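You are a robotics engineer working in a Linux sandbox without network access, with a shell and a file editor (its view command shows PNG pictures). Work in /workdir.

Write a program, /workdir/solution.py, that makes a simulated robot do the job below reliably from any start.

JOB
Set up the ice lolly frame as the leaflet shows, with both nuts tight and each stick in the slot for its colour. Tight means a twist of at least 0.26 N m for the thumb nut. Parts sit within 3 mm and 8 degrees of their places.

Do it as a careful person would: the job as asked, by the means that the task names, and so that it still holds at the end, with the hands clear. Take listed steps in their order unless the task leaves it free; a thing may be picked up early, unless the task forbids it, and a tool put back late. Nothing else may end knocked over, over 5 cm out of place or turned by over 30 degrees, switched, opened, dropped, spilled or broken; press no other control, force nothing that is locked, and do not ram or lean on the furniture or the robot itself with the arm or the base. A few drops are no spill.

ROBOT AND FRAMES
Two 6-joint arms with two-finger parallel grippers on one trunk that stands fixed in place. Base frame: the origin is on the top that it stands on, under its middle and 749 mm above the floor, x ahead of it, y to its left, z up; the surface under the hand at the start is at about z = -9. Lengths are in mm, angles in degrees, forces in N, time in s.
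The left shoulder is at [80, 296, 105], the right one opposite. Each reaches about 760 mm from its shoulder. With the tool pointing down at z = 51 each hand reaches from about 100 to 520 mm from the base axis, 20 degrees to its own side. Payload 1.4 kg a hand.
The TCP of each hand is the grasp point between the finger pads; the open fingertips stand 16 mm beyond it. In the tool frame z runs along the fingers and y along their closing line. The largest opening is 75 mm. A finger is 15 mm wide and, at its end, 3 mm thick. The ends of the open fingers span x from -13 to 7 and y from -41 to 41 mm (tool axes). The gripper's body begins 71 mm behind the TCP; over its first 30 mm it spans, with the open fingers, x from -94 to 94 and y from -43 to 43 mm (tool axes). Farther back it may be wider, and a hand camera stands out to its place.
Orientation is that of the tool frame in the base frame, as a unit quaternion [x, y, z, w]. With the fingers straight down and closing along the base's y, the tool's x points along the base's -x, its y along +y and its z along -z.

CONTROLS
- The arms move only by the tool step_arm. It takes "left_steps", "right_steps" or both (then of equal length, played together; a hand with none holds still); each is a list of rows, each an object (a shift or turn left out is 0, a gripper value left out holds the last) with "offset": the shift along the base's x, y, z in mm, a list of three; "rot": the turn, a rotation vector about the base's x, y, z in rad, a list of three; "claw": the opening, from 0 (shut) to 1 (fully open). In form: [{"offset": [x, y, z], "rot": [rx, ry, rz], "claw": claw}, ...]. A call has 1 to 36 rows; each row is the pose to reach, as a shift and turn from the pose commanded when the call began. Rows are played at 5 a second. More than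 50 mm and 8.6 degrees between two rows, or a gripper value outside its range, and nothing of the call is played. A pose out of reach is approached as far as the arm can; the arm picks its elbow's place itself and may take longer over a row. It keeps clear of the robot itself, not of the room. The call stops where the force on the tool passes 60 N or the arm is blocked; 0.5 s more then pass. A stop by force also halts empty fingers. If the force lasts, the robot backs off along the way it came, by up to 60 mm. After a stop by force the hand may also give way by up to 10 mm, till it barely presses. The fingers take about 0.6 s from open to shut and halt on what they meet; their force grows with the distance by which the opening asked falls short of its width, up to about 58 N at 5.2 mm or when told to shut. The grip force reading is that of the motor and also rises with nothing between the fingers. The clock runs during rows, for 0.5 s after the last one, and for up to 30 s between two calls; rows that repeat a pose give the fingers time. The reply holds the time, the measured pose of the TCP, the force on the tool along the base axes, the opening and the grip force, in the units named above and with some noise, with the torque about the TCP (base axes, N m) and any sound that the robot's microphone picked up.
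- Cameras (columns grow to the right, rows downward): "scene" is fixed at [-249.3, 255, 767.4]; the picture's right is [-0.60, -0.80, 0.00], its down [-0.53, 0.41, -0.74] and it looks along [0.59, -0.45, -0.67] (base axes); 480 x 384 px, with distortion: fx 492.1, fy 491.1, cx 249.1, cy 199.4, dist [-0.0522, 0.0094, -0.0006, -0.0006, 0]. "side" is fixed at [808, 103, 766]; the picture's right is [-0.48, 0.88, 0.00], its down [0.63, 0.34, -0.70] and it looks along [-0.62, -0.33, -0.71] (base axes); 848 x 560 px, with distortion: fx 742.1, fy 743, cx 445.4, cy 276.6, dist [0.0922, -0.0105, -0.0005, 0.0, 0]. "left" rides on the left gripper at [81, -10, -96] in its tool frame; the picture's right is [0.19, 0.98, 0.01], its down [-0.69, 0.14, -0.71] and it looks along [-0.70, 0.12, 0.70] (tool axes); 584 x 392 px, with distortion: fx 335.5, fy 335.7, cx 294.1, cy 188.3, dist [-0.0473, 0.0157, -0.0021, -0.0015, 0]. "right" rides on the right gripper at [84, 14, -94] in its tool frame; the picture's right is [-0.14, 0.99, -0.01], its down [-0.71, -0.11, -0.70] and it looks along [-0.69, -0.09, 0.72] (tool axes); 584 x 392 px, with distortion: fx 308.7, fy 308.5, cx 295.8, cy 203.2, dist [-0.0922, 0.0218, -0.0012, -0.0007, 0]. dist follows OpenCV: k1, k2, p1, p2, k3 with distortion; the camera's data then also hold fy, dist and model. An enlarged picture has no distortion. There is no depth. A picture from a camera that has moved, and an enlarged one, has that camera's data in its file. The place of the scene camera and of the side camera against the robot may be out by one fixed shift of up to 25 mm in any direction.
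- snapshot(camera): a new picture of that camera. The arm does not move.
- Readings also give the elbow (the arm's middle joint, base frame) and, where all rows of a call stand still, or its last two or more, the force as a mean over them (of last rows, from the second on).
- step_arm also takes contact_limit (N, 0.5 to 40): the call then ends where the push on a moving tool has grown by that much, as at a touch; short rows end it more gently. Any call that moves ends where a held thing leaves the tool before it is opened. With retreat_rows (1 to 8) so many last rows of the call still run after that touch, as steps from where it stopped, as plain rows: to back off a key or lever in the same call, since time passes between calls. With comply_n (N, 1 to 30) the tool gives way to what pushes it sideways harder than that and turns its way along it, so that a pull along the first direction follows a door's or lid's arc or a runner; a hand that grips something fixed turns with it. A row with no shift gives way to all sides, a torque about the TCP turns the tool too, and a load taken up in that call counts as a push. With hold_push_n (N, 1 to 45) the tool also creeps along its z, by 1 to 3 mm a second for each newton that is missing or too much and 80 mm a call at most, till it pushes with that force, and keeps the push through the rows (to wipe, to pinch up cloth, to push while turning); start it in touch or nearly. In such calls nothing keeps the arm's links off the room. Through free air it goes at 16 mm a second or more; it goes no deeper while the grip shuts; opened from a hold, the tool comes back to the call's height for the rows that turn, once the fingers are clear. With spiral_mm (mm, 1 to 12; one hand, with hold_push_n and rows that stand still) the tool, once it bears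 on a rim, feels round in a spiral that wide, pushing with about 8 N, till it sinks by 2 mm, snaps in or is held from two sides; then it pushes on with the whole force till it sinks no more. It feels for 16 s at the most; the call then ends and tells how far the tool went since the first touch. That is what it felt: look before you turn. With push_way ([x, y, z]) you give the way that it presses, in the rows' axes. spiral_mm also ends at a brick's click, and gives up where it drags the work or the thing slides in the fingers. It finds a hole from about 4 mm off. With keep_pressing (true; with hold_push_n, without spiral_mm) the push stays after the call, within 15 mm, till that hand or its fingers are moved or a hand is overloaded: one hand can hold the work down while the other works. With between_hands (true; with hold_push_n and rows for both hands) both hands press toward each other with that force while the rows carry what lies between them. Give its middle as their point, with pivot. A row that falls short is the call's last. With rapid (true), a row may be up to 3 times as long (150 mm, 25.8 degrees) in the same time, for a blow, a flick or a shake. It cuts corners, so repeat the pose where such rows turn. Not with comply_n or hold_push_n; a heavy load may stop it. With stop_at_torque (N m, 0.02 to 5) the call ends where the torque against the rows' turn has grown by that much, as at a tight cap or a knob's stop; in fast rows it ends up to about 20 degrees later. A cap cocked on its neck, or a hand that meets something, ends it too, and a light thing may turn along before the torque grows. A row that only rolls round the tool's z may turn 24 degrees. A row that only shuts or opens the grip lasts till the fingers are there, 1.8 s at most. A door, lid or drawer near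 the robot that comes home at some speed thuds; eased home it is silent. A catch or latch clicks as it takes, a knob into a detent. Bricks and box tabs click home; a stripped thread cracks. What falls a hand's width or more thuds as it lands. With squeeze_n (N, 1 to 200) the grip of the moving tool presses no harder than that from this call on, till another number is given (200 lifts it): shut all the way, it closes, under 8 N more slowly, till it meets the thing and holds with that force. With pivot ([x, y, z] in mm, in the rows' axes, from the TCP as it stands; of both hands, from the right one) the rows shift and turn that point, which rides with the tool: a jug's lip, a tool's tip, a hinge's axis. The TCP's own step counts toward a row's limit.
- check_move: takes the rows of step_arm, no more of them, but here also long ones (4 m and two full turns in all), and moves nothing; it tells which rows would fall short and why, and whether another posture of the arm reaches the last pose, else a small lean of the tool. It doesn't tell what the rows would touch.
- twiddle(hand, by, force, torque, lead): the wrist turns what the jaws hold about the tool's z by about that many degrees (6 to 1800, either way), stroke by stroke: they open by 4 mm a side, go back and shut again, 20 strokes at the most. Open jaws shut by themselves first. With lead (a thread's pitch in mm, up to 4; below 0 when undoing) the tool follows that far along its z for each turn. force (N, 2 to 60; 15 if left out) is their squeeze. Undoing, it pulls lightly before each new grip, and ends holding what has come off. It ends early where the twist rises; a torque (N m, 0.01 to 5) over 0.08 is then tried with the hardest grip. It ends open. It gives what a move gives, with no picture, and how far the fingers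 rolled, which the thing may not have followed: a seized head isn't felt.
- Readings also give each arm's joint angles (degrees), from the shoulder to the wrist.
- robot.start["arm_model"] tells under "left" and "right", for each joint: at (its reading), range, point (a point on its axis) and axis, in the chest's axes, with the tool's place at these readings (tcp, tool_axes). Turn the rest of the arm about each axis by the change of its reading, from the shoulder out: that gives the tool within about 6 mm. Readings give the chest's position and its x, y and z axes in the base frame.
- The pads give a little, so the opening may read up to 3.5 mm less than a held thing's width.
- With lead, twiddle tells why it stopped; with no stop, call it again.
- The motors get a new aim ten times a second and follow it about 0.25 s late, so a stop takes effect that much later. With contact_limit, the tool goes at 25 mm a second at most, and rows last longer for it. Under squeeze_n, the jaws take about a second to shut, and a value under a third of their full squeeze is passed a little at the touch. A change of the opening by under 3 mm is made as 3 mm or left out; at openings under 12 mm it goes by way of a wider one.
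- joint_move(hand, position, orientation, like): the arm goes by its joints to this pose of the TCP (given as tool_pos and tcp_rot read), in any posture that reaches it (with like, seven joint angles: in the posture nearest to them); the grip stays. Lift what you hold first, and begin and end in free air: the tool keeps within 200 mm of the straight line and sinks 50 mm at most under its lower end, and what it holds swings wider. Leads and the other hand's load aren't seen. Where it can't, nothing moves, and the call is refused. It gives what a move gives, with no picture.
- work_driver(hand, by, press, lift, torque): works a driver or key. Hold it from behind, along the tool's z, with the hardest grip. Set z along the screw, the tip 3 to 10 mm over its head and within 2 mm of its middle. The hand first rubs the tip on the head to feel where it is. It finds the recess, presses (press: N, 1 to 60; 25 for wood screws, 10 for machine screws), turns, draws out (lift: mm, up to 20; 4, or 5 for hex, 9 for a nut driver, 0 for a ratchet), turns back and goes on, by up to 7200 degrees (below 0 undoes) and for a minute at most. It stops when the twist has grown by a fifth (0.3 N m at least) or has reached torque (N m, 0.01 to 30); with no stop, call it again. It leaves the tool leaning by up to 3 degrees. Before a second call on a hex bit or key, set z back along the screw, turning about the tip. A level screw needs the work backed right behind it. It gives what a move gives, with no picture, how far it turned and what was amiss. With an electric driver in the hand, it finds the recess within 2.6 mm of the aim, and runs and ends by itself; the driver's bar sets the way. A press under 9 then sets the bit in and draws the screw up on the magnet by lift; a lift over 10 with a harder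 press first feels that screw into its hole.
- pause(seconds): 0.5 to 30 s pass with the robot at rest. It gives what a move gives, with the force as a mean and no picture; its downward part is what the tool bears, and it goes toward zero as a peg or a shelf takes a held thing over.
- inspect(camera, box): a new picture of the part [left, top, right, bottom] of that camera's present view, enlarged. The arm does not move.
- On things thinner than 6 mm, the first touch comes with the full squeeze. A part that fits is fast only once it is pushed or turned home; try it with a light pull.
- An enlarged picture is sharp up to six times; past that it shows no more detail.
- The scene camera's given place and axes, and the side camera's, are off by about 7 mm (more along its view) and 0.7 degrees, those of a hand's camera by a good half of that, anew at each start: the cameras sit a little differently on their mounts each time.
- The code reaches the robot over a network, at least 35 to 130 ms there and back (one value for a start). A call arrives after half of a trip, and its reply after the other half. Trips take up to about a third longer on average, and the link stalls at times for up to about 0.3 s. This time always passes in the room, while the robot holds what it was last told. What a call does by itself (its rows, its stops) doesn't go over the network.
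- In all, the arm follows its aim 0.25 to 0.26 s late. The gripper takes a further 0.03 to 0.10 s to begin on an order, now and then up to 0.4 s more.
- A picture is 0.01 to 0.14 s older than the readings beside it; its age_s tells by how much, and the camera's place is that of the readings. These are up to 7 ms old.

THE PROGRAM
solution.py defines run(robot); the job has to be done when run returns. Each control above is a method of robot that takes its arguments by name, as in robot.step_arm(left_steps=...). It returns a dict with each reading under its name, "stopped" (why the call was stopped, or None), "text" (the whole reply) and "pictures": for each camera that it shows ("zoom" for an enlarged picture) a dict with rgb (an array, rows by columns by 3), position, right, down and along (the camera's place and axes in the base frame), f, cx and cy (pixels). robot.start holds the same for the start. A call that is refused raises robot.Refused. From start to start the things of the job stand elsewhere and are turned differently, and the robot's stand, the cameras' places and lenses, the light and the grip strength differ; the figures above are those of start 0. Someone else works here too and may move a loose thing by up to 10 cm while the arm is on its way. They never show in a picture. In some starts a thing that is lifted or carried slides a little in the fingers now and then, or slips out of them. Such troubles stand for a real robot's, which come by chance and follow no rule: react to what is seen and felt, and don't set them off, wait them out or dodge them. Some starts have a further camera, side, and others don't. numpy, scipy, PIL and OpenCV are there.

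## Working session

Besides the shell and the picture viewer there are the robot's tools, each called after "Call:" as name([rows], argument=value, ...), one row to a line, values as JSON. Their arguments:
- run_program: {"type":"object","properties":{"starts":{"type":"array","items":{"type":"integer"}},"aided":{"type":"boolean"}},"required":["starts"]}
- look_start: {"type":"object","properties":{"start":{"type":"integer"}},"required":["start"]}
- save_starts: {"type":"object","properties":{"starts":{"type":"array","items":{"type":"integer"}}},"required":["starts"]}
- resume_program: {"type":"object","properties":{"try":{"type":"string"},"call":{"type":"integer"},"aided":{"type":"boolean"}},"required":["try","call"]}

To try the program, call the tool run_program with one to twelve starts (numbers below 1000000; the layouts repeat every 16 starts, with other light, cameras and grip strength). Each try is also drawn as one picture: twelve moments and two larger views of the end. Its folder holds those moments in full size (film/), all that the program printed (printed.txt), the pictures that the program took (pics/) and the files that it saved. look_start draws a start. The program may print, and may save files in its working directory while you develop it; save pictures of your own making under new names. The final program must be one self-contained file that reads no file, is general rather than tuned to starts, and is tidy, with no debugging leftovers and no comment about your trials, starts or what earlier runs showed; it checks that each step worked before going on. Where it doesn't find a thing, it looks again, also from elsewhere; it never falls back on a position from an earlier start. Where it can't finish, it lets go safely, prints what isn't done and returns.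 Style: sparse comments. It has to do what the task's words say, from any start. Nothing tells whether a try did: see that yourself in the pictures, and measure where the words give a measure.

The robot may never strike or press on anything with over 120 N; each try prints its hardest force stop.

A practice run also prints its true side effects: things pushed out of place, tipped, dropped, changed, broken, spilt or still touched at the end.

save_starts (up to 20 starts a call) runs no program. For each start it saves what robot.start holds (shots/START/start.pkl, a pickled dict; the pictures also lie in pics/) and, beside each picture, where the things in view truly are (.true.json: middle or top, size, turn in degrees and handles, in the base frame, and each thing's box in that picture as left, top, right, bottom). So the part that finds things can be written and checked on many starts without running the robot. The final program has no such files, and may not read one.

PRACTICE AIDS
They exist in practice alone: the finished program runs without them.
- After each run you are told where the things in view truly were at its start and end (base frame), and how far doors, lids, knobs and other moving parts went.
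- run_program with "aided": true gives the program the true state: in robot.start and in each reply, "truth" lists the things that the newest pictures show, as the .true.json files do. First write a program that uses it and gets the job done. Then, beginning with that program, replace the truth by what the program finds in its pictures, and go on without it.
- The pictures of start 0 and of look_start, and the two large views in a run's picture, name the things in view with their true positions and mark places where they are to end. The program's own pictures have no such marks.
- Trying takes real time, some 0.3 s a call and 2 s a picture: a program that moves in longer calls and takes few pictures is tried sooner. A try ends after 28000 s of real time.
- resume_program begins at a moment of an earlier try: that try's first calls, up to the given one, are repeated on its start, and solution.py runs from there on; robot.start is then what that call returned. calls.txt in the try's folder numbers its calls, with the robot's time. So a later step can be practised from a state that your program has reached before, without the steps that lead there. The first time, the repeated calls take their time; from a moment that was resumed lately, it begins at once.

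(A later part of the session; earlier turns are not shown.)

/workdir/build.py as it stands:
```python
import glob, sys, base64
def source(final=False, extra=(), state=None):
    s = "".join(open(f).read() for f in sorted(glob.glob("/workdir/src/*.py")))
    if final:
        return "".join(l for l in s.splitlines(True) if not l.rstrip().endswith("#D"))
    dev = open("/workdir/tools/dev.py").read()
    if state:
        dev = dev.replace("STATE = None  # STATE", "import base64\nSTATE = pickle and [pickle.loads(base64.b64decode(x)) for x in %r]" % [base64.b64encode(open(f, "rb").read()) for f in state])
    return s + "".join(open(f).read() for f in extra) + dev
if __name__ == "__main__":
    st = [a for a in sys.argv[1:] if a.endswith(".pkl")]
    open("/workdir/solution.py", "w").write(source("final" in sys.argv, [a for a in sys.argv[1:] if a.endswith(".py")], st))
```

```bash
cd /workdir && cat src/g_job.py && cat src/b_arm.py
```

```text
# ---------------------------------------------------------------- the job

# A part, its seat on the stand, and the height at which it enters that seat.
Step = namedtuple("Step", "kind colour x z entry")
Turn = namedtuple("Turn", "side torque short", defaults=[-np.inf])
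# Torques in N m as read. One nut alone would tip the cover over the outer mould, so both get down before either is tight.
TURNS = [Turn("right", 0.19, short=1.8), Turn("left", 0.19), Turn("right", 0.52), Turn("left", 0.52)]
ATTEMPTS = 8
# Merits of a way to take a part, below which it is worth sliding it or laying it down elsewhere first.
HANDY, AWKWARD = 0.2, 0.05


def steps(colours):
    return [Step("rack", None, 0, RACK_Z, POST_TOP),
            *[Step("mould", None, x, MOULD_Z, RACK_Z + 10) for x in PLACES[::-1]],
            Step("cover", None, 0, COVER_Z, POST_TOP),
            *[Step("nut", None, x, NUT_Z, POST_TOP) for x in (-POST_X, POST_X)],
            *TURNS,
            *[Step("stick", colour, x, STICK_Z, COVER_TOP) for colour, x in zip(colours, PLACES)]]


class Job:
    def __init__(self, robot):
        self.world, self.arms = World(), [Arm(robot, side) for side in ("left", "right")]
        self.mover = Mover(self.world, self.arms)
        self.survey, self.handler = Survey(self.world, self.mover), Handler(self.world, self.mover)
        self.arm, self.bench, self.missing, self.todo = self.arms[0], None, None, steps([None] * 6)
        DEBUG.update(world=self.world, arms=self.arms, mover=self.mover, job=self)  #D

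    def prepare(self):
        if restore():  #D
            return  #D
        for arm in self.arms:
            self.mover.draw_back(arm)
        for tries_left in (2, 1, 0):
            try:
                self.arm = self.survey.explore()
                report()  #D
                self.bench = self.world.all("rack")[0].pose
                self.todo = steps(self.survey.read_leaflet(self.arm))
                return
            except Trouble:
                note("TROUBLE", sys.exc_info()[1])  #D
                if not tries_left:
                    raise
                self.survey.forget()

    def use(self, arm):
        self.mover.make_way(arm)
        self.arm = arm
        if not arm.calibrated:
            self.survey.calibrate(arm)

    def favour(self, arm):
        return 1 if arm is self.arm else 0.15

    def seat(self, step):
        return frame(np.multiply((step.x, 0, step.z), self.world.scale))

    def benches(self, thing):
        """Free poses in which a part can be laid where the rack lay at first."""
        rests = self.world.rests(thing.kind)
        ways = [rests[0]] if thing.kind != "stick" else []
        if thing.kind in ("mould", "stick"):
            ways += list(spin(np.arange(0, 360, 45)) @ rests[thing.kind == "mould"])
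        poses = np.array([self.bench @ frame((x, 0, 0)) @ way for x in (0, -110, 110) for way in ways])
        return poses[self.mover.gaps(carry(poses, self.mover.skin(thing)), 0, [thing]) > 5]

    def fetch(self, step, target, rise):
        """Takes up the handiest loose part for a step, by way of the table if no single grasp will do."""
        handler = self.handler
        loose = [t for t in self.world.all(step.kind) if not t.base and t.colour == step.colour]
        for tries_left in (2, 1, 0):
            options = []
            for thing, arm in product(loose, self.arms):
                merit, *way = handler.plan(arm, thing, thing.pose, target, rise)
                nearness = 1.2 - norm(thing.pose[:3, 3] - arm.points[0]) / 1500
                options.append((merit * self.favour(arm) * nearness, arm, thing, *way))
            note("STEP", step, [round(float(o[0]), 2) for o in options])  #D
            merit, arm, thing, grasp, placing = max(options, key=first)
            if tries_left and merit < HANDY and step.kind in PLATES and self.drag(thing, target, rise, 1.5 * merit):
                continue
            if not (tries_left and merit < AWKWARD and any(self.relay(t, target, rise, 2 * merit) for t in loose)):
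                break
        if not merit:
            raise Hopeless(f"the {thing} cannot be taken up where it lies")
        self.use(arm)
        if step.kind in PLATES:
            handler.sight_posts(arm, up(rise) @ placing)
        handler.pick(arm, thing, grasp)

    def drag(self, thing, target, rise, least):
        """Slides a plate to where it is handier, if there is such a place."""
        handler = self.handler
        for arm in sorted(self.arms, key=self.favour, reverse=True):
            merit, *way = max((handler.plan_drag(arm, thing, *pinch, target, rise) for pinch in handler.pinches(thing)), key=first)
            if merit * self.favour(arm) > least:
                note("NUDGE", merit, untwist(inv(thing.pose) @ way[2]), way[0][:3, 3], way[1])  #D
                self.use(arm)
                handler.drag(arm, thing, *way)
                return True
        return False

    def relay(self, thing, target, rise, least):
        """Lays a part down where it is handier, if there is a way."""
        handler, options = self.handler, [(least, None, None, None)]
        benches = [(0.01 + max(handler.plan(arm, thing, pose, target, rise)[0] * self.favour(arm) for arm in self.arms), pose)
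                   for pose in self.benches(thing)]
        for (onward, pose), arm in product(sorted(benches, key=first, reverse=True), self.arms):
            if min(onward, self.favour(arm)) > max(options, key=first)[0]:
                merit, grasp, _ = handler.plan(arm, thing, thing.pose, pose, 45)
                options.append((min(onward, self.favour(arm)) * min(2 * merit, 1), arm, grasp, pose))
        merit, arm, grasp, pose = max(options, key=first)
        if arm:
            note("RELAY", merit, untwist(pose))  #D
            self.use(arm)
            handler.pick(arm, thing, grasp)
            handler.set_down(arm, [pose])
        return bool(arm)

    def install(self, step):
        handler, stand = self.handler, self.world.all("stand")[0]
        seat, entry = self.seat(step), (step.entry - step.z) * self.world.scale
        if not self.arm.held:
            self.fetch(step, stand.pose @ seat, entry + 10)
        arm, thing = self.arm, self.arm.held
        seat = handler.present(arm, seat, entry)
        handler.insert(arm, seat, entry)
        if step.kind == "nut":
            handler.start_thread(arm)
        handler.let_go(arm, stand)
        for skew in (5, 6, 7, 8):
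            if not self.survey.is_seated([arm.look(self.world.corners(thing))], thing, seat):
                raise Lost(thing)
            if abs(untwist(inv(seat) @ thing.seat)[5]) < skew:
                return
            handler.drag(arm, thing, inv(arm.gripped), handler.opening(thing), stand.pose @ seat)
        raise Hopeless(f"the {thing} stays askew in its seat")

    def is_filled(self, step):
        stand = self.world.all("stand")[0]
        return any(t.base is stand and abs((t.seat - self.seat(step))[0, 3]) < 15 for t in self.world.all(step.kind))

    def turn(self, step):
        nut = (min if step.side == "left" else max)(self.world.all("nut"), key=lambda t: t.seat[0, 3])
        self.use(max(self.arms, key=lambda arm: self.handler.stroke(arm, nut)[0] ** 2 * self.favour(arm)))
        self.handler.screw(self.arm, nut, step.torque, step.short)
        if step is TURNS[-1]:
            self.survey.measure_stand(self.arm)

    def withdraw(self):
        arm = self.arm
        if not arm.held and arm.squeezing:
            arm.jaws(arm.width + 13)
        lowest = self.mover.headroom(arm, arm.q, self.mover.balls(arm, arm.width))[0]
        height = arm.pose[2, 3] + np.clip(170 - lowest, 1, 75 if arm.held else 45)
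        self.handler.lift(arm, height - arm.pose[2, 3])
        if (rest := height - arm.pose[2, 3]) > 10:
            arm.run(arm.sweep(arm.aim, arm.aim - (0, rest / 6, 0, 0, 0, 0), 8))

    def put_back(self, arm):
        source, benches = arm.held.source, self.benches(arm.held)
        self.handler.set_down(arm, [source, *benches] if lean(source) < 3 else [*benches, source])

    def recover(self, step, attempt):
        """Backs away and finds out how things stand."""
        arm, stand = self.arm, self.world.all("stand")[0]
        self.withdraw()
        if arm.held and (self.missing is arm.held or attempt % GRIPS[arm.held.kind].rounds == 0):
            self.missing = arm.held
            self.put_back(arm)
        handled, thing = arm.gripped is not None, self.missing
        if handled or thing is stand:
            self.survey.measure_stand(arm)
        if thing and thing is not stand and not (handled and self.survey.find_in_seat(arm, thing, self.seat(step))):
            self.survey.find_again(arm, thing)
        self.missing = None

    def do(self, step):
        checkpoint()  #D
        self.arm.gripped = None
        for attempt in range(ATTEMPTS):
            try:
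                if attempt:
                    self.recover(step, attempt)
                if step in TURNS:
                    self.turn(step)
                elif not self.is_filled(step):
                    self.install(step)
                return
            except Trouble as trouble:
                note("TROUBLE", type(trouble).__name__, trouble)  #D
                if isinstance(trouble, Lost):
                    self.missing = trouble.thing
                if isinstance(trouble, Hopeless) or attempt == ATTEMPTS - 1:
                    raise

    def leave(self):
        """Lays down what is held and takes the hands clear."""
        for arm in self.arms:
            try:
                if arm is self.arm and self.todo and arm.calibrated:
                    self.withdraw()
                if arm.held:
                    self.put_back(arm)
                self.mover.park(arm)
            except Trouble as trouble:
                print(f"The {arm.side} arm is not parked: {trouble}.")


def run(robot):
    job = Job(robot)
    try:
        job.prepare()
        while job.todo:
            job.do(job.todo[0])
            job.todo.pop(0)
        print("The frame is set up.")
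    except (Trouble, robot.Refused) as trouble:
        note(traceback.format_exc())  #D
        left = Counter("tightening of the nuts" if step in TURNS else step.kind for step in job.todo if step not in TURNS[:-1])
        print(f"Stopped: {trouble}. Not done: {', '.join(f'{name} ({count})' for name, count in left.items())}.")
    job.leave()


# ---------------------------------------------------------------- arms

JOINTS = [0, 1, 3, 4, 5, 6]
TOUCH = 11
# By how many degrees each joint gives way to 1 N m.
GIVE = np.array([0.3, 0.24, 0.24, 6, 6, 6])
# Spread of the arm's errors: joint zeros, sag, play by direction, play by load, camera, base, five links.
SPREAD = np.array([[1, 1, 1, 3, 3, 3], [0.01, 0.15, 0.15, 0.7, 0.7, 0.7], [0.04] * 6, [0.001, 0.03, 0.001, 0.1, 0.1, 0.1],
                   [3, 3, 3, 0.3, 0.3, 0.3], [7, 4, 9, 0.5, 1, 0.3]] + [[0.4, 0.4, 0.4, 0.08, 0.08, 0.08]] * 5).ravel()


class Arm:
    def __init__(self, robot, side):
        self.robot, self.side = robot, side
        start = robot.start
        model, chest = start["arm_model"][side], np.array(start["chest position"])
        self.zero, self.limits = np.array(model["at"])[JOINTS], np.array(model["range"])[JOINTS].T
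        self.points = np.array(model["point"])[JOINTS] + chest
        axes = np.array(model["axis"])[JOINTS]
        self.axes = axes / norm(axes, axis=1, keepdims=True)
        self.tool_zero = axes_frame(model["tcp"] + chest, model["tool_axes"])
        self.errors = np.zeros(SPREAD.size)
        self.calibrated = False
        self.q, self.play = self.zero.copy(), np.zeros(6)
        self.held = self.held_width = self.gripped = None
        self.read(start)
        self.aim, self.doubt = self.q.copy(), 0
        self.lens = robot.snapshot(camera=side)["pictures"][side]
        self.mount = inv(self.chain(self.q)[0]) @ picture_pose(self.lens)

    def chain(self, q, links=None):
        """Tool pose, joint axes and joint points for one posture or many."""
        turns = frame(turn=(q - self.zero)[..., None] * self.axes)
        if links is not None:
            turns = twist(links) @ turns
        turns[..., :3, 3] += self.points - (turns[..., :3, :3] @ self.points[..., None])[..., 0]
        for i in range(1, 6):
            turns[..., i, :, :] = turns[..., i - 1, :, :] @ turns[..., i, :, :]
        axes, points = ((turns[..., :3, :3] @ v[..., None])[..., 0] for v in (self.axes, self.points))
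        return turns[..., 5, :, :] @ self.tool_zero, axes, points + turns[..., :3, 3]

    def loads(self, q):
        """Rough gravity torque at each joint, in N m."""
        tool, axes, points = self.chain(q)
        centres = (points + np.roll(points, -1, -2)) / 2
        centres[..., 5, :] = carry(tool, [(-30, 0, -95)])[..., 0, :]
        weights = np.triu(np.tile([0, 15, 10, 4.5, 4, 8], (6, 1))) / 1000
        moments = weights @ centres - weights.sum(1)[:, None] * points
        return (np.cross(moments, (0, 0, -1)) * axes).sum(-1)

    def true_chain(self, q, play=0, errors=None):
        e = (self.errors if errors is None else errors).reshape(-1, 6)
        load = self.loads(q)
        return self.chain(q + e[0] + e[1] * load + e[2] * play + e[3] * np.tanh(load / 0.05), e[5:])

    def eye(self, errors=None):
        return self.mount @ twist((self.errors if errors is None else errors)[24:30])

    @property
    def pose(self):
        return self.true_chain(self.q, self.play)[0]

    def solve(self, poses, q=None, chain=None, rounds=14):
        """Joint angles for tool poses, and how far they stay within their limits."""
        chain = chain or self.true_chain
        if q is None:
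            q = np.zeros(poses.shape[:-2] + (6,)) + (0, 15, 70, 65, 90, 0)
            q[..., 0] = heading(carry(poses, [(-44, 0, -165)])[..., 0, :] - self.points[0]) * np.sign(self.axes[0, 2])
            tool, axes, _ = chain(q)
            sense = np.sign((axes[..., 5, :] * tool[..., :3, 2]).sum(-1))
            q[..., 5] = sense * heading((inv(tool) @ poses)[..., :3, 0])
        for _ in range(rounds):
            tool, axes, points = chain(q)
            miss = np.concatenate([(poses - tool)[..., :3, 3] / 5, untwist(poses @ inv(tool))[..., 3:]], -1)
            slope = np.concatenate([np.radians(np.cross(axes, tool[..., None, :3, 3] - points)) / 5, axes], -1)
            step = np.linalg.solve(slope @ slope.swapaxes(-1, -2) + 1e-4 * np.eye(6), slope @ miss[..., None])[..., 0]
            q = q + step / np.maximum(1, abs(step).max(-1, keepdims=True) / 25)
            if abs(miss).max() < 0.01:
                break
        q[..., 5] = (q[..., 5] + 180) % 360 - 180
        room = np.minimum(q - self.limits[0], self.limits[1] - q).min(-1)
        return q, np.where(norm(miss, axis=-1) < 0.1, room, -99)

    def read(self, reply):
        self.reply = reply  #D
        angles = np.array(reply[f"{self.side}_joint angles"])[JOINTS]
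        turn = Rotation.from_quat(reply[f"{self.side}_tcp_rot"]).as_rotvec(degrees=True)
        pose = frame(reply[f"{self.side}_tool_pos"], turn)
        pose = pose @ frame(turn=untwist(inv(pose) @ self.chain(angles)[0])[3:] / 2)
        self.reach(self.solve(pose, angles, self.chain)[0])
        self.width = reply[f"{self.side}_gripper_width"]
        self.squeezing = reply[f"{self.side}_grasp_force"] > 5 or self.width < 3
        self.force, self.torque = reply[f"{self.side}_ft_force"][2], reply[f"{self.side}_ft_torque"][2]

    def reach(self, q):
        self.play = np.clip(self.play + (q - self.q) / 0.15, -1, 1)
        self.q = q

    def run(self, path, width=None, **options):
        """Plays joint postures as rows; tells whether a limit on force or torque ended them early."""
        path = np.atleast_2d(path)
        widths = np.broadcast_to(width, len(path))
        for done in range(0, len(path), 36):
            part, origin = path[done:done + 36], self.chain(self.aim)[0]
            rows = []
            for pose, opening in zip(self.chain(part)[0], widths[done:]):
                row = {"offset": (pose - origin)[:3, 3].tolist(), "rot": np.radians(untwist(pose @ inv(origin))[3:]).tolist()}
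                rows.append(row if opening is None else dict(row, claw=float(np.clip(opening / 75, 0, 1))))
            try:
                reply = self.robot.step_arm(**{f"{self.side}_steps": rows}, **options)
            except self.robot.Refused as refusal:
                raise Trouble(f"a move was refused ({refusal})") from refusal
            short = "out of reach" in reply["text"]
            if not reply["stopped"]:
                for q in part[:-1]:
                    self.reach(np.where(abs(q - part[-1]) > 0.5, q, self.q))
            self.read(reply)
            self.aim = part[-1]
            if reply["stopped"] or short:
                self.aim, self.doubt = self.q.copy(), self.doubt + 0.5
            note("OUT OF REACH", self.pose[:3, 3]) if short else 0  #D
            note("stopped", self.side, reply["stopped"]) if reply["stopped"] else 0  #D
            if self.held and (self.width < 0.5 * self.held_width or "left the tool" in str(reply["stopped"])):
                raise Lost(self.release(None))
            if reply["stopped"]:
                if options.keys() & {"contact_limit", "stop_at_torque"}:
                    return True
                raise Trouble(f"the {self.side} arm was {reply['stopped']}")
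        return False

    def trim(self):
        """A stop leaves the commanded pose a little uncertain; where free moves end tells it again."""
        self.doubt /= 1 + self.doubt
        self.aim = self.aim + self.doubt * (self.q - self.aim)

    def release(self, base):
        thing, self.held = self.held, None
        thing.rest_on(base)
        return thing

    def sweep(self, a, b, step=32, turn=7.5):
        """Postures from a to b, without a, close enough to be rows."""
        tools = self.chain(np.linspace(a, b, 9))[0]
        moves = untwist(inv(tools[:-1]) @ tools[1:])
        n = int(8 * max(norm(moves[:, :3], axis=1).max() / step, norm(moves[:, 3:], axis=1).max() / turn)) + 1
        return np.linspace(a, b, n + 1)[1:]

    def follow(self, poses, width=None, **options):
        path, room = self.solve(poses, np.tile(self.aim, (len(poses), 1)))
        if room.min() < -2:
            raise Trouble(f"the {self.side} arm does not reach")
        return self.run(np.clip(path, *self.limits), width, **options)

    def glide(self, pose, step=8, width=None, **options):
        return self.follow(between(self.true_chain(self.aim)[0], pose, step), width, **options)

    def approach(self, pose):
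        """Glides to a pose with care. A stop that does not recur on the spot was only the joints' friction."""
        stops = []
        while self.glide(pose, 5, contact_limit=TOUCH + 2.5 * min(len(stops), 3)):
            stops.append(self.pose[:3, 3])
            if len(stops) > 2 and norm(stops[-1] - stops[-3]) < 3:
                raise Blocked(f"the {self.side} hand met something")

    def settle(self, pose, points, within, tries, height_weight=0.4):
        """Comes down to a pose afresh until the given points of the tool lie where it puts them."""
        lag = np.zeros(6)
        for attempt in range(tries):
            miss = (carry(pose, points) - carry(self.pose, points)) * (1, 1, height_weight)
            if norm(miss, axis=1).max() < within * (1 + attempt / tries):
                break
            lag += np.clip(untwist(inv(self.pose) @ self.true_chain(self.aim)[0]), -3, 3)
            self.follow(up(np.array([1.5, 0])) @ pose @ twist(lag / (attempt + 3)))
        note("   settle", attempt, (carry(pose, points) - carry(self.pose, points)).ravel())  #D

    def bear_down(self, pose, forces, roll=0):
        """Aims past a pose so that the soft joints press straight down there with each force in turn, and twist by the roll."""
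        q, room = self.solve(pose, self.q)
        if room < -2:
            raise Trouble(f"the {self.side} arm does not reach")
        tool, axes, points = self.chain(q)
        levers = np.cross(axes, points - tool[:3, 3])[:, 2] / 1000
        path = q + np.outer(forces, GIVE * levers) - roll * GIVE / GIVE[5] * axes[:, 2]
        self.run(np.clip(path, self.limits[0] + 0.5, self.limits[1] - 0.5))

    def jaws(self, width, force=200):
        self.run([self.aim] * 3, width, squeeze_n=force)

    def look(self, points=None, zoom=5.5):
        """An undistorted picture of the whole view, or one enlarged around the points."""
        size = np.array(self.lens["rgb"].shape[1::-1])
        middle, half = size / 2, size / 2
        if points is not None:
            local = carry(inv(self.pose @ self.eye()), points)
            flat = np.clip(local[:, :2] / np.maximum(local[:, 2:], 10), -1.2, 1.2)
            flat *= 1 + self.lens.get("dist", [0])[0] * (flat ** 2).sum(1, keepdims=True)
            pixels = np.clip(flat * self.lens["f"] + (self.lens["cx"], self.lens["cy"]), 0, size)
            half = half * np.clip(((np.ptp(pixels, axis=0) + 24) / size).max(), 1 / zoom, 1)
            middle = np.clip((pixels.min(0) + pixels.max(0)) / 2, half, size - half)
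        box = np.round([*middle - half, *middle + half]).astype(int).tolist()
        return View(self.robot.inspect(camera=self.side, box=box)["pictures"]["zoom"], self)


def axes_frame(position, axes):
    return frame(position, Rotation.from_matrix(np.array(axes).T).as_rotvec(degrees=True))


def picture_pose(picture):
    return axes_frame(picture["position"], [picture[axis] for axis in ("right", "down", "along")])
```

```bash
cd /workdir && export OMP_NUM_THREADS=1 && python3 build.py final && wc solution.py && python3 tools/lint.py 2>&1 | tail -5; grep -n -E "note\(|#D|DEBUG|truth|pickle|open\(|checkpoint|report\(" solution.py; sed -n 1,290p solution.py
```

```text
  1979  12417 103179 solution.py
never used []
unknown attrs []
1979 lines; long: []
1238:            places, weights = places[near & self.in_the_open(places + (-30, 0, 5))], 1.0
1291:    def in_the_open(self, points):
1298:        return self.in_the_open(middle[None])[0] and all(norm(other - middle) > 14 for other in others)
"""Sets up the ice lolly frame: rack, moulds, cover, thumb nuts, then the sticks as the leaflet shows.

Lengths are in mm and angles in degrees. Poses are 4 x 4 matrices in a frame that has the base's x and y
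and the table top at z = 0. Each arm is calibrated against the parts with its own hand camera.
"""
from collections import Counter, namedtuple
from contextlib import suppress
from functools import cached_property
from itertools import combinations, product
from operator import itemgetter

import cv2
import numpy as np
from numpy.linalg import inv, norm
from scipy.ndimage import gaussian_filter1d, maximum_filter
from scipy.spatial import ConvexHull
from scipy.spatial.transform import Rotation

# Nominal sizes of the kit; its common scale is measured.
POST_X, POST_TOP, RACK_Z, MOULD_Z, COVER_Z, COVER_TOP, STICK_Z = 143, 114.4, 64, 14, 91, 101, 39
NUT_Z, PITCH = 107.6, 1.25
PLACES = 42 * (np.arange(6) - 2.5)
HUES = {"red": 2, "yellow": 46, "green": 138, "blue": 222}
COLOURS = ("red", "yellow", "green")
PLATES, SMALL = ("rack", "cover"), ("mould", "nut", "stick")
# Shares of a part's outline that a picture has to bear out.
SEEN, GLIMPSED = 0.62, 0.47
first = itemgetter(0)


class Trouble(Exception):
    """A step did not work."""


class Hopeless(Trouble):
    """A step did not work, and trying it again will not help."""


class Blocked(Trouble):
    """The hand met something on its way."""


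class Lost(Trouble):
    def __init__(self, thing):
        super().__init__(f"the {thing} is not where it should be")
        self.thing = thing


# ---------------------------------------------------------------- geometry

def frame(shift=(0, 0, 0), turn=(0, 0, 0)):
    shift, turn = np.broadcast_arrays(np.array(shift, float), np.radians(turn))
    pose = np.tile(np.eye(4), shift.shape[:-1] + (1, 1))
    pose[..., :3, :3] = Rotation.from_rotvec(turn.reshape(-1, 3).copy()).as_matrix().reshape(shift.shape + (3,))
    pose[..., :3, 3] = shift
    return pose


def twist(x):
    return frame(x[..., :3], x[..., 3:])


def untwist(pose):
    turn = Rotation.from_matrix(pose[..., :3, :3].reshape(-1, 3, 3)).as_rotvec(degrees=True)
    return np.concatenate([pose[..., :3, 3], turn.reshape(pose.shape[:-2] + (3,))], -1)


def spin(angle):
    return frame(turn=np.multiply.outer(angle, (0, 0, 1)))


def up(height):
    return frame(np.multiply.outer(height, (0, 0, 1)))


def carry(pose, points):
    return np.asarray(points) @ pose[..., :3, :3].swapaxes(-1, -2) + pose[..., None, :3, 3]


def heading(vector):
    return np.degrees(np.arctan2(vector[..., 1], vector[..., 0]))


def lean(pose):
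    return np.degrees(np.arccos(np.clip(pose[2, 2], -1, 1)))


def between(a, b, step, turn=6):
    """Poses along the straight way from a to b, without a."""
    shift, rot = b[:3, 3] - a[:3, 3], untwist(inv(a) @ b)[3:]
    n = int(max(norm(shift) / step, norm(rot) / turn)) + 1
    part = np.arange(1, n + 1)[:, None] / n
    return frame(part * shift) @ a @ frame(turn=part * rot)


# Edge samples are rows of: point, tangent, how far the visible edge may lie from it.

def line(a, b, slack, step=4.0):
    a, b = np.array(a, float), np.array(b, float)
    n = max(3, int(norm(b - a) / step))
    part = (np.arange(n)[:, None] + 0.7) / (n + 0.4)
    return np.c_[a + part * (b - a), np.tile([*(b - a) / norm(b - a), slack], (n, 1))]


def ring(x, z, radius, slack=0.05):
    a = np.linspace(0, 2 * np.pi, int(16 + radius), endpoint=False)
    return np.c_[x + radius * np.cos(a), radius * np.sin(a), z + 0 * a, -np.sin(a), np.cos(a), 0 * a, slack + 0 * a]


def oblong(x, z, a, b, slack=0.05, step=2.5):
    corners = [(x - a, -b, z), (x + a, -b, z), (x + a, b, z), (x - a, b, z)]
    return np.vstack([line(corners[i - 1], corners[i], slack, step) for i in range(4)])


class Solid:
    """A convex body."""

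    def __init__(self, corners, edges=()):
        self.corners = np.array(corners, float)
        self.planes = np.unique(ConvexHull(self.corners).equations.round(5), axis=0)
        self.fixed = np.vstack([np.zeros((0, 7)), *edges])

    def edges(self, eye):
        return self.fixed

    def distance(self, points):
        return (points @ self.planes[:, :3].T + self.planes[:, 3]).max(-1)

    def hides(self, eye, points, grow):
        outside = self.planes[:, :3] @ eye + self.planes[:, 3] - grow
        rate = (points - eye) @ self.planes[:, :3].T + 1e-9
        cross = -outside / rate
        return np.where(rate < 0, cross, 0).max(-1) < np.where(rate > 0, cross, 1).min(-1)


def block(a, b, z0, z1, slack=None, step=4.0, x=0):
    corners = list(product((x - a, x + a), (-b, b), (z0, z1)))
    if slack is None:
        return Solid(corners)
    edges = [oblong(x, z1, a, b, slack, step), oblong(x, z0, a, b, slack + 0.5, 2.5 * step)]
    if z1 - z0 > 15:
        edges += [line(low, high, slack, step) for low, high in zip(corners[::2], corners[1::2])]
    return Solid(corners, edges)


class Round(Solid):
    def __init__(self, z0, z1, r0, r1=None, x=0, rims=(0.3, 0.05), slack=0.05):
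        self.x, self.slack, self.ends = x, slack, ((z0, r0), (z1, r1 or r0))
        angles = np.linspace(0, 2 * np.pi, 16, endpoint=False)
        super().__init__([(x + r * np.cos(a), r * np.sin(a), z) for z, r in self.ends for a in angles],
                         [ring(x, z, r, rim) for (z, r), rim in zip(self.ends, rims) if rim])

    def edges(self, eye):
        (z0, r0), (z1, r1) = self.ends
        away = eye[:2] - (self.x, 0)
        cosine = (r0 + (r1 - r0) * (eye[2] - z0) / (z1 - z0)) / norm(away)
        if z1 - z0 < 6 or abs(cosine) > 0.95:
            return self.fixed
        sides = np.arctan2(away[1], away[0]) + np.arccos(cosine) * np.array([-1, 1])
        return np.vstack([self.fixed] + [line(*[(self.x + r * np.cos(a), r * np.sin(a), z) for z, r in self.ends],
                                              self.slack, 2.5) for a in sides])


class Rounded(Solid):
    """A block with rounded edges, of which only the skyline shows."""

    def __init__(self, a, b, z0, z1, radius):
        core = np.array(list(product((radius - a, a - radius), (radius - b, b - radius), (z0 + radius, z1 - radius))))
        ways = np.array([way for way in product((-1, 0, 1), repeat=3) if any(way)])
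        bulges = radius * ways / norm(ways, axis=1, keepdims=True)
        outward = np.sign(core - core.mean(0))
        super().__init__([c + bulge for c, out in zip(core, outward) for bulge in bulges if (bulge * out >= 0).all()])
        lines = [(line(core[i], core[i | bit], 0.05, 2), outward[i] + outward[i | bit])
                 for i in range(8) for bit in (1, 2, 4) if not i & bit]
        self.radius, self.spines = radius, np.vstack([samples for samples, _ in lines])
        self.outward = np.vstack([np.tile(out, (len(samples), 1)) for samples, out in lines])

    def edges(self, eye):
        normals = np.cross(self.spines[:, 3:6], self.spines[:, :3] - eye)
        normals *= np.sign((normals * self.outward).sum(1, keepdims=True)) / norm(normals, axis=1, keepdims=True)
        edges = np.c_[self.spines[:, :3] + self.radius * normals, self.spines[:, 3:]]
        return edges[(normals * self.outward >= 0).all(1)]


class Blade(Solid):
    """A flat bar that tapers to a blunt tip, of which only the skyline shows. The tip is sampled more densely."""

    def __init__(self, a, b, length, tip, taper):
        profile = [(-a, length), (-a, taper), (-tip, 0), (tip, 0), (a, taper), (a, length)]
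        lines = [line((x0, y, z0), (x1, y, z1), 0.05, step)
                 for (x0, z0), (x1, z1), step in zip(profile, profile[1:], (3, 0.9, 0.45, 0.9, 3)) for y in (-b, b)]
        super().__init__([(x, y, z) for x, z in profile for y in (-b, b)], lines)

    def edges(self, eye):
        touching = abs(self.fixed[:, :3] @ self.planes[:, :3].T + self.planes[:, 3]) < 0.01
        return self.fixed[(touching & (self.planes @ (*eye, 1) > 0)).sum(1) == 1]


PAGE = frame(turn=(60, 0, 0))
PLAN_VIEW = PAGE @ frame((151.2, 69.2, 0))
PLAN_SCALE = 0.289


def page_lines():
    ends = [((u, 12.5, 0), (u, 275, 0)) for u in (-201, -100.6, 0, 100.6, 201)]
    ends += [((-201, w, 0), (201, w, 0)) for w in (12.5, 143.7, 275, 306.5)]
    ends += [((u, 5, 0), (u, 306, 0)) for u in (-210, 210)]
    plan = [line(*carry(PLAN_VIEW, [(-45, w, 0), (45, w, 0)]), 0.8) for w in (-10, 10)]
    return plan + [line(*carry(PAGE, pair), 0.8, 8) for pair in ends]


POST_HOLES = [ring(x, 10, 4.65) for x in (-POST_X, POST_X)]
SHAPES = {
    "stand": ([block(156, 34, 0, 8, 0.5, 5)] + [solid for x in (-POST_X, POST_X) for solid in (
        Round(8, 64, 8, x=x), Round(64, 100, 3.9, x=x, rims=()), Round(100, 113.4, 4, x=x, rims=(0.2, 0.3), slack=0.1))], []),
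    "rack": ([block(155.9, 23.9, 0, 10, 0.2)], POST_HOLES + [ring(x, 10, 16.25, 0.1) for x in PLACES]),
    "cover": ([block(156, 24, 0, 10, 0.05)] + [block(5, 2.5, 5, 18, x=x) for x in PLACES[2:4]],
              POST_HOLES + [oblong(x, 10, 7, 3.5) for x in PLACES[[0, 1, 4, 5]]]),
    "mould": ([Round(0, 60, 12.55, 15.5, rims=(), slack=0.15), Round(60, 63, 19.26, rims=(0.3, 0.2)), Round(63, 77, 16.5)],
              [ring(0, 77, 13.3)]),
    "nut": ([Round(4, 15.85, 13.5, rims=(0.6, 0.05), slack=0.4)], [ring(0, 15.85, 4.3)]),
    "stick": ([Blade(4.9, 1.5, 63, 3, 5.5), Rounded(13, 7, 62, 65, 1), Rounded(7, 3, 63, 100, 1.9)], []),
    "holder": ([block(104, 16, 0, 36), block(104, 24, 0, 6)], []),
    "leaflet": ([Solid([(x, y, z) for x in (-210, 210) for y, z in ((0, 0), (153.3, 265.5), (190, 0))])], page_lines()),
}

ANY_WAY, TWO_WAYS = np.arange(0, 360, 10), np.array([0, 180])
# The ways a part can lie on a level surface, each with the turns in which it looks different.
RESTS = {
    "stand": [(frame(), np.arange(0, 180, 4))],
    "rack": [(frame(), np.arange(0, 180, 4))],
    "cover": [(frame(), np.arange(0, 180, 4))],
    "mould": [(frame(), [0]), (frame((-42, 0, 12.5), (0, 83.6, 0)), ANY_WAY), (frame((0, 0, 77), (0, 180, 0)), [0])],
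    "nut": [(frame(), [0]), (frame((-10, 0, 13.5), (0, 90, 0)), ANY_WAY[::2])],
    "stick": [(frame((-60, 0, 1.5), (0, 85.2, 0)) @ spin(90), ANY_WAY), (frame((-60, 0, 5), (0, 83, 0)), ANY_WAY)],
}


class Thing:
    """A part. Its seat is its pose on its base: a hand, the stand, or None for the table. Its source is where it was gripped."""

    def __init__(self, kind, pose, colour=None):
        self.kind, self.colour, self.base, self.seat, self.source = kind, colour, None, pose, pose
        self.solids, self.marks = SHAPES[kind]
        self.stiff = False

    @property
    def pose(self):
        return self.base.pose @ self.seat if self.base else self.seat

    @pose.setter
    def pose(self, pose):
        self.seat = inv(self.base.pose) @ pose if self.base else pose

    def rest_on(self, base):
        self.base, self.pose = base, self.pose

    def __str__(self):
        return f"{self.colour} {self.kind}" if self.colour else self.kind


# Cross-sections of a finger: tool z, its far edge in tool x, its thickness.
FINGER = ((16, -6, 3), (-5, -24, 7), (-25, -41, 12), (-40, -54, 18), (-56, -97, 26), (-65, -97, 26))


def finger_corners(width, side, sections):
    return [(x, side * (width / 2 + y), z) for z, far, thick in sections for x in (far, 7) for y in (0, thick)]


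def hand_solids(width):
    fingers = [Solid(finger_corners(width, side, part)) for side in (-1, 1) for part in (FINGER[:4], FINGER[3:])]
    return fingers + [block(53, max(45, width / 2 + 28), -95, -62, x=-45)]


def hand_balls(width, camera):
    """The hand's surface as rows of centre and radius, in the tool frame."""
    heights, fars, thicks = np.array(FINGER[::-1]).T
    balls = []
    for z in (16, 12, 8, 3, -3, -10, -18, -27, -36, -46, -56):
        far, thick = np.interp(z, heights, fars), np.interp(z, heights, thicks)
        xs = np.linspace(far, 7, int((7 - far) / (6 if z > 0 else 11)) + 1)
        for side in (-1, 1):
            balls += [(x, side * (width / 2 + thick), z, 0) for x in xs] + [(x, side * width / 2, z, 0) for x in (far, 7)]
    balls += [(x, y, -77, 15) for x in np.linspace(-85, -5, 5) for y in (-34, -11, 11, 34)]
    balls += [(-44, 0, z, 42) for z in (-120, -170)]
    balls += [(*camera + (9, 0, -9), 21), (camera[0] / 2, camera[1] / 2, camera[2] - 14, 14)]
    return np.array(balls)


# ---------------------------------------------------------------- arms
```

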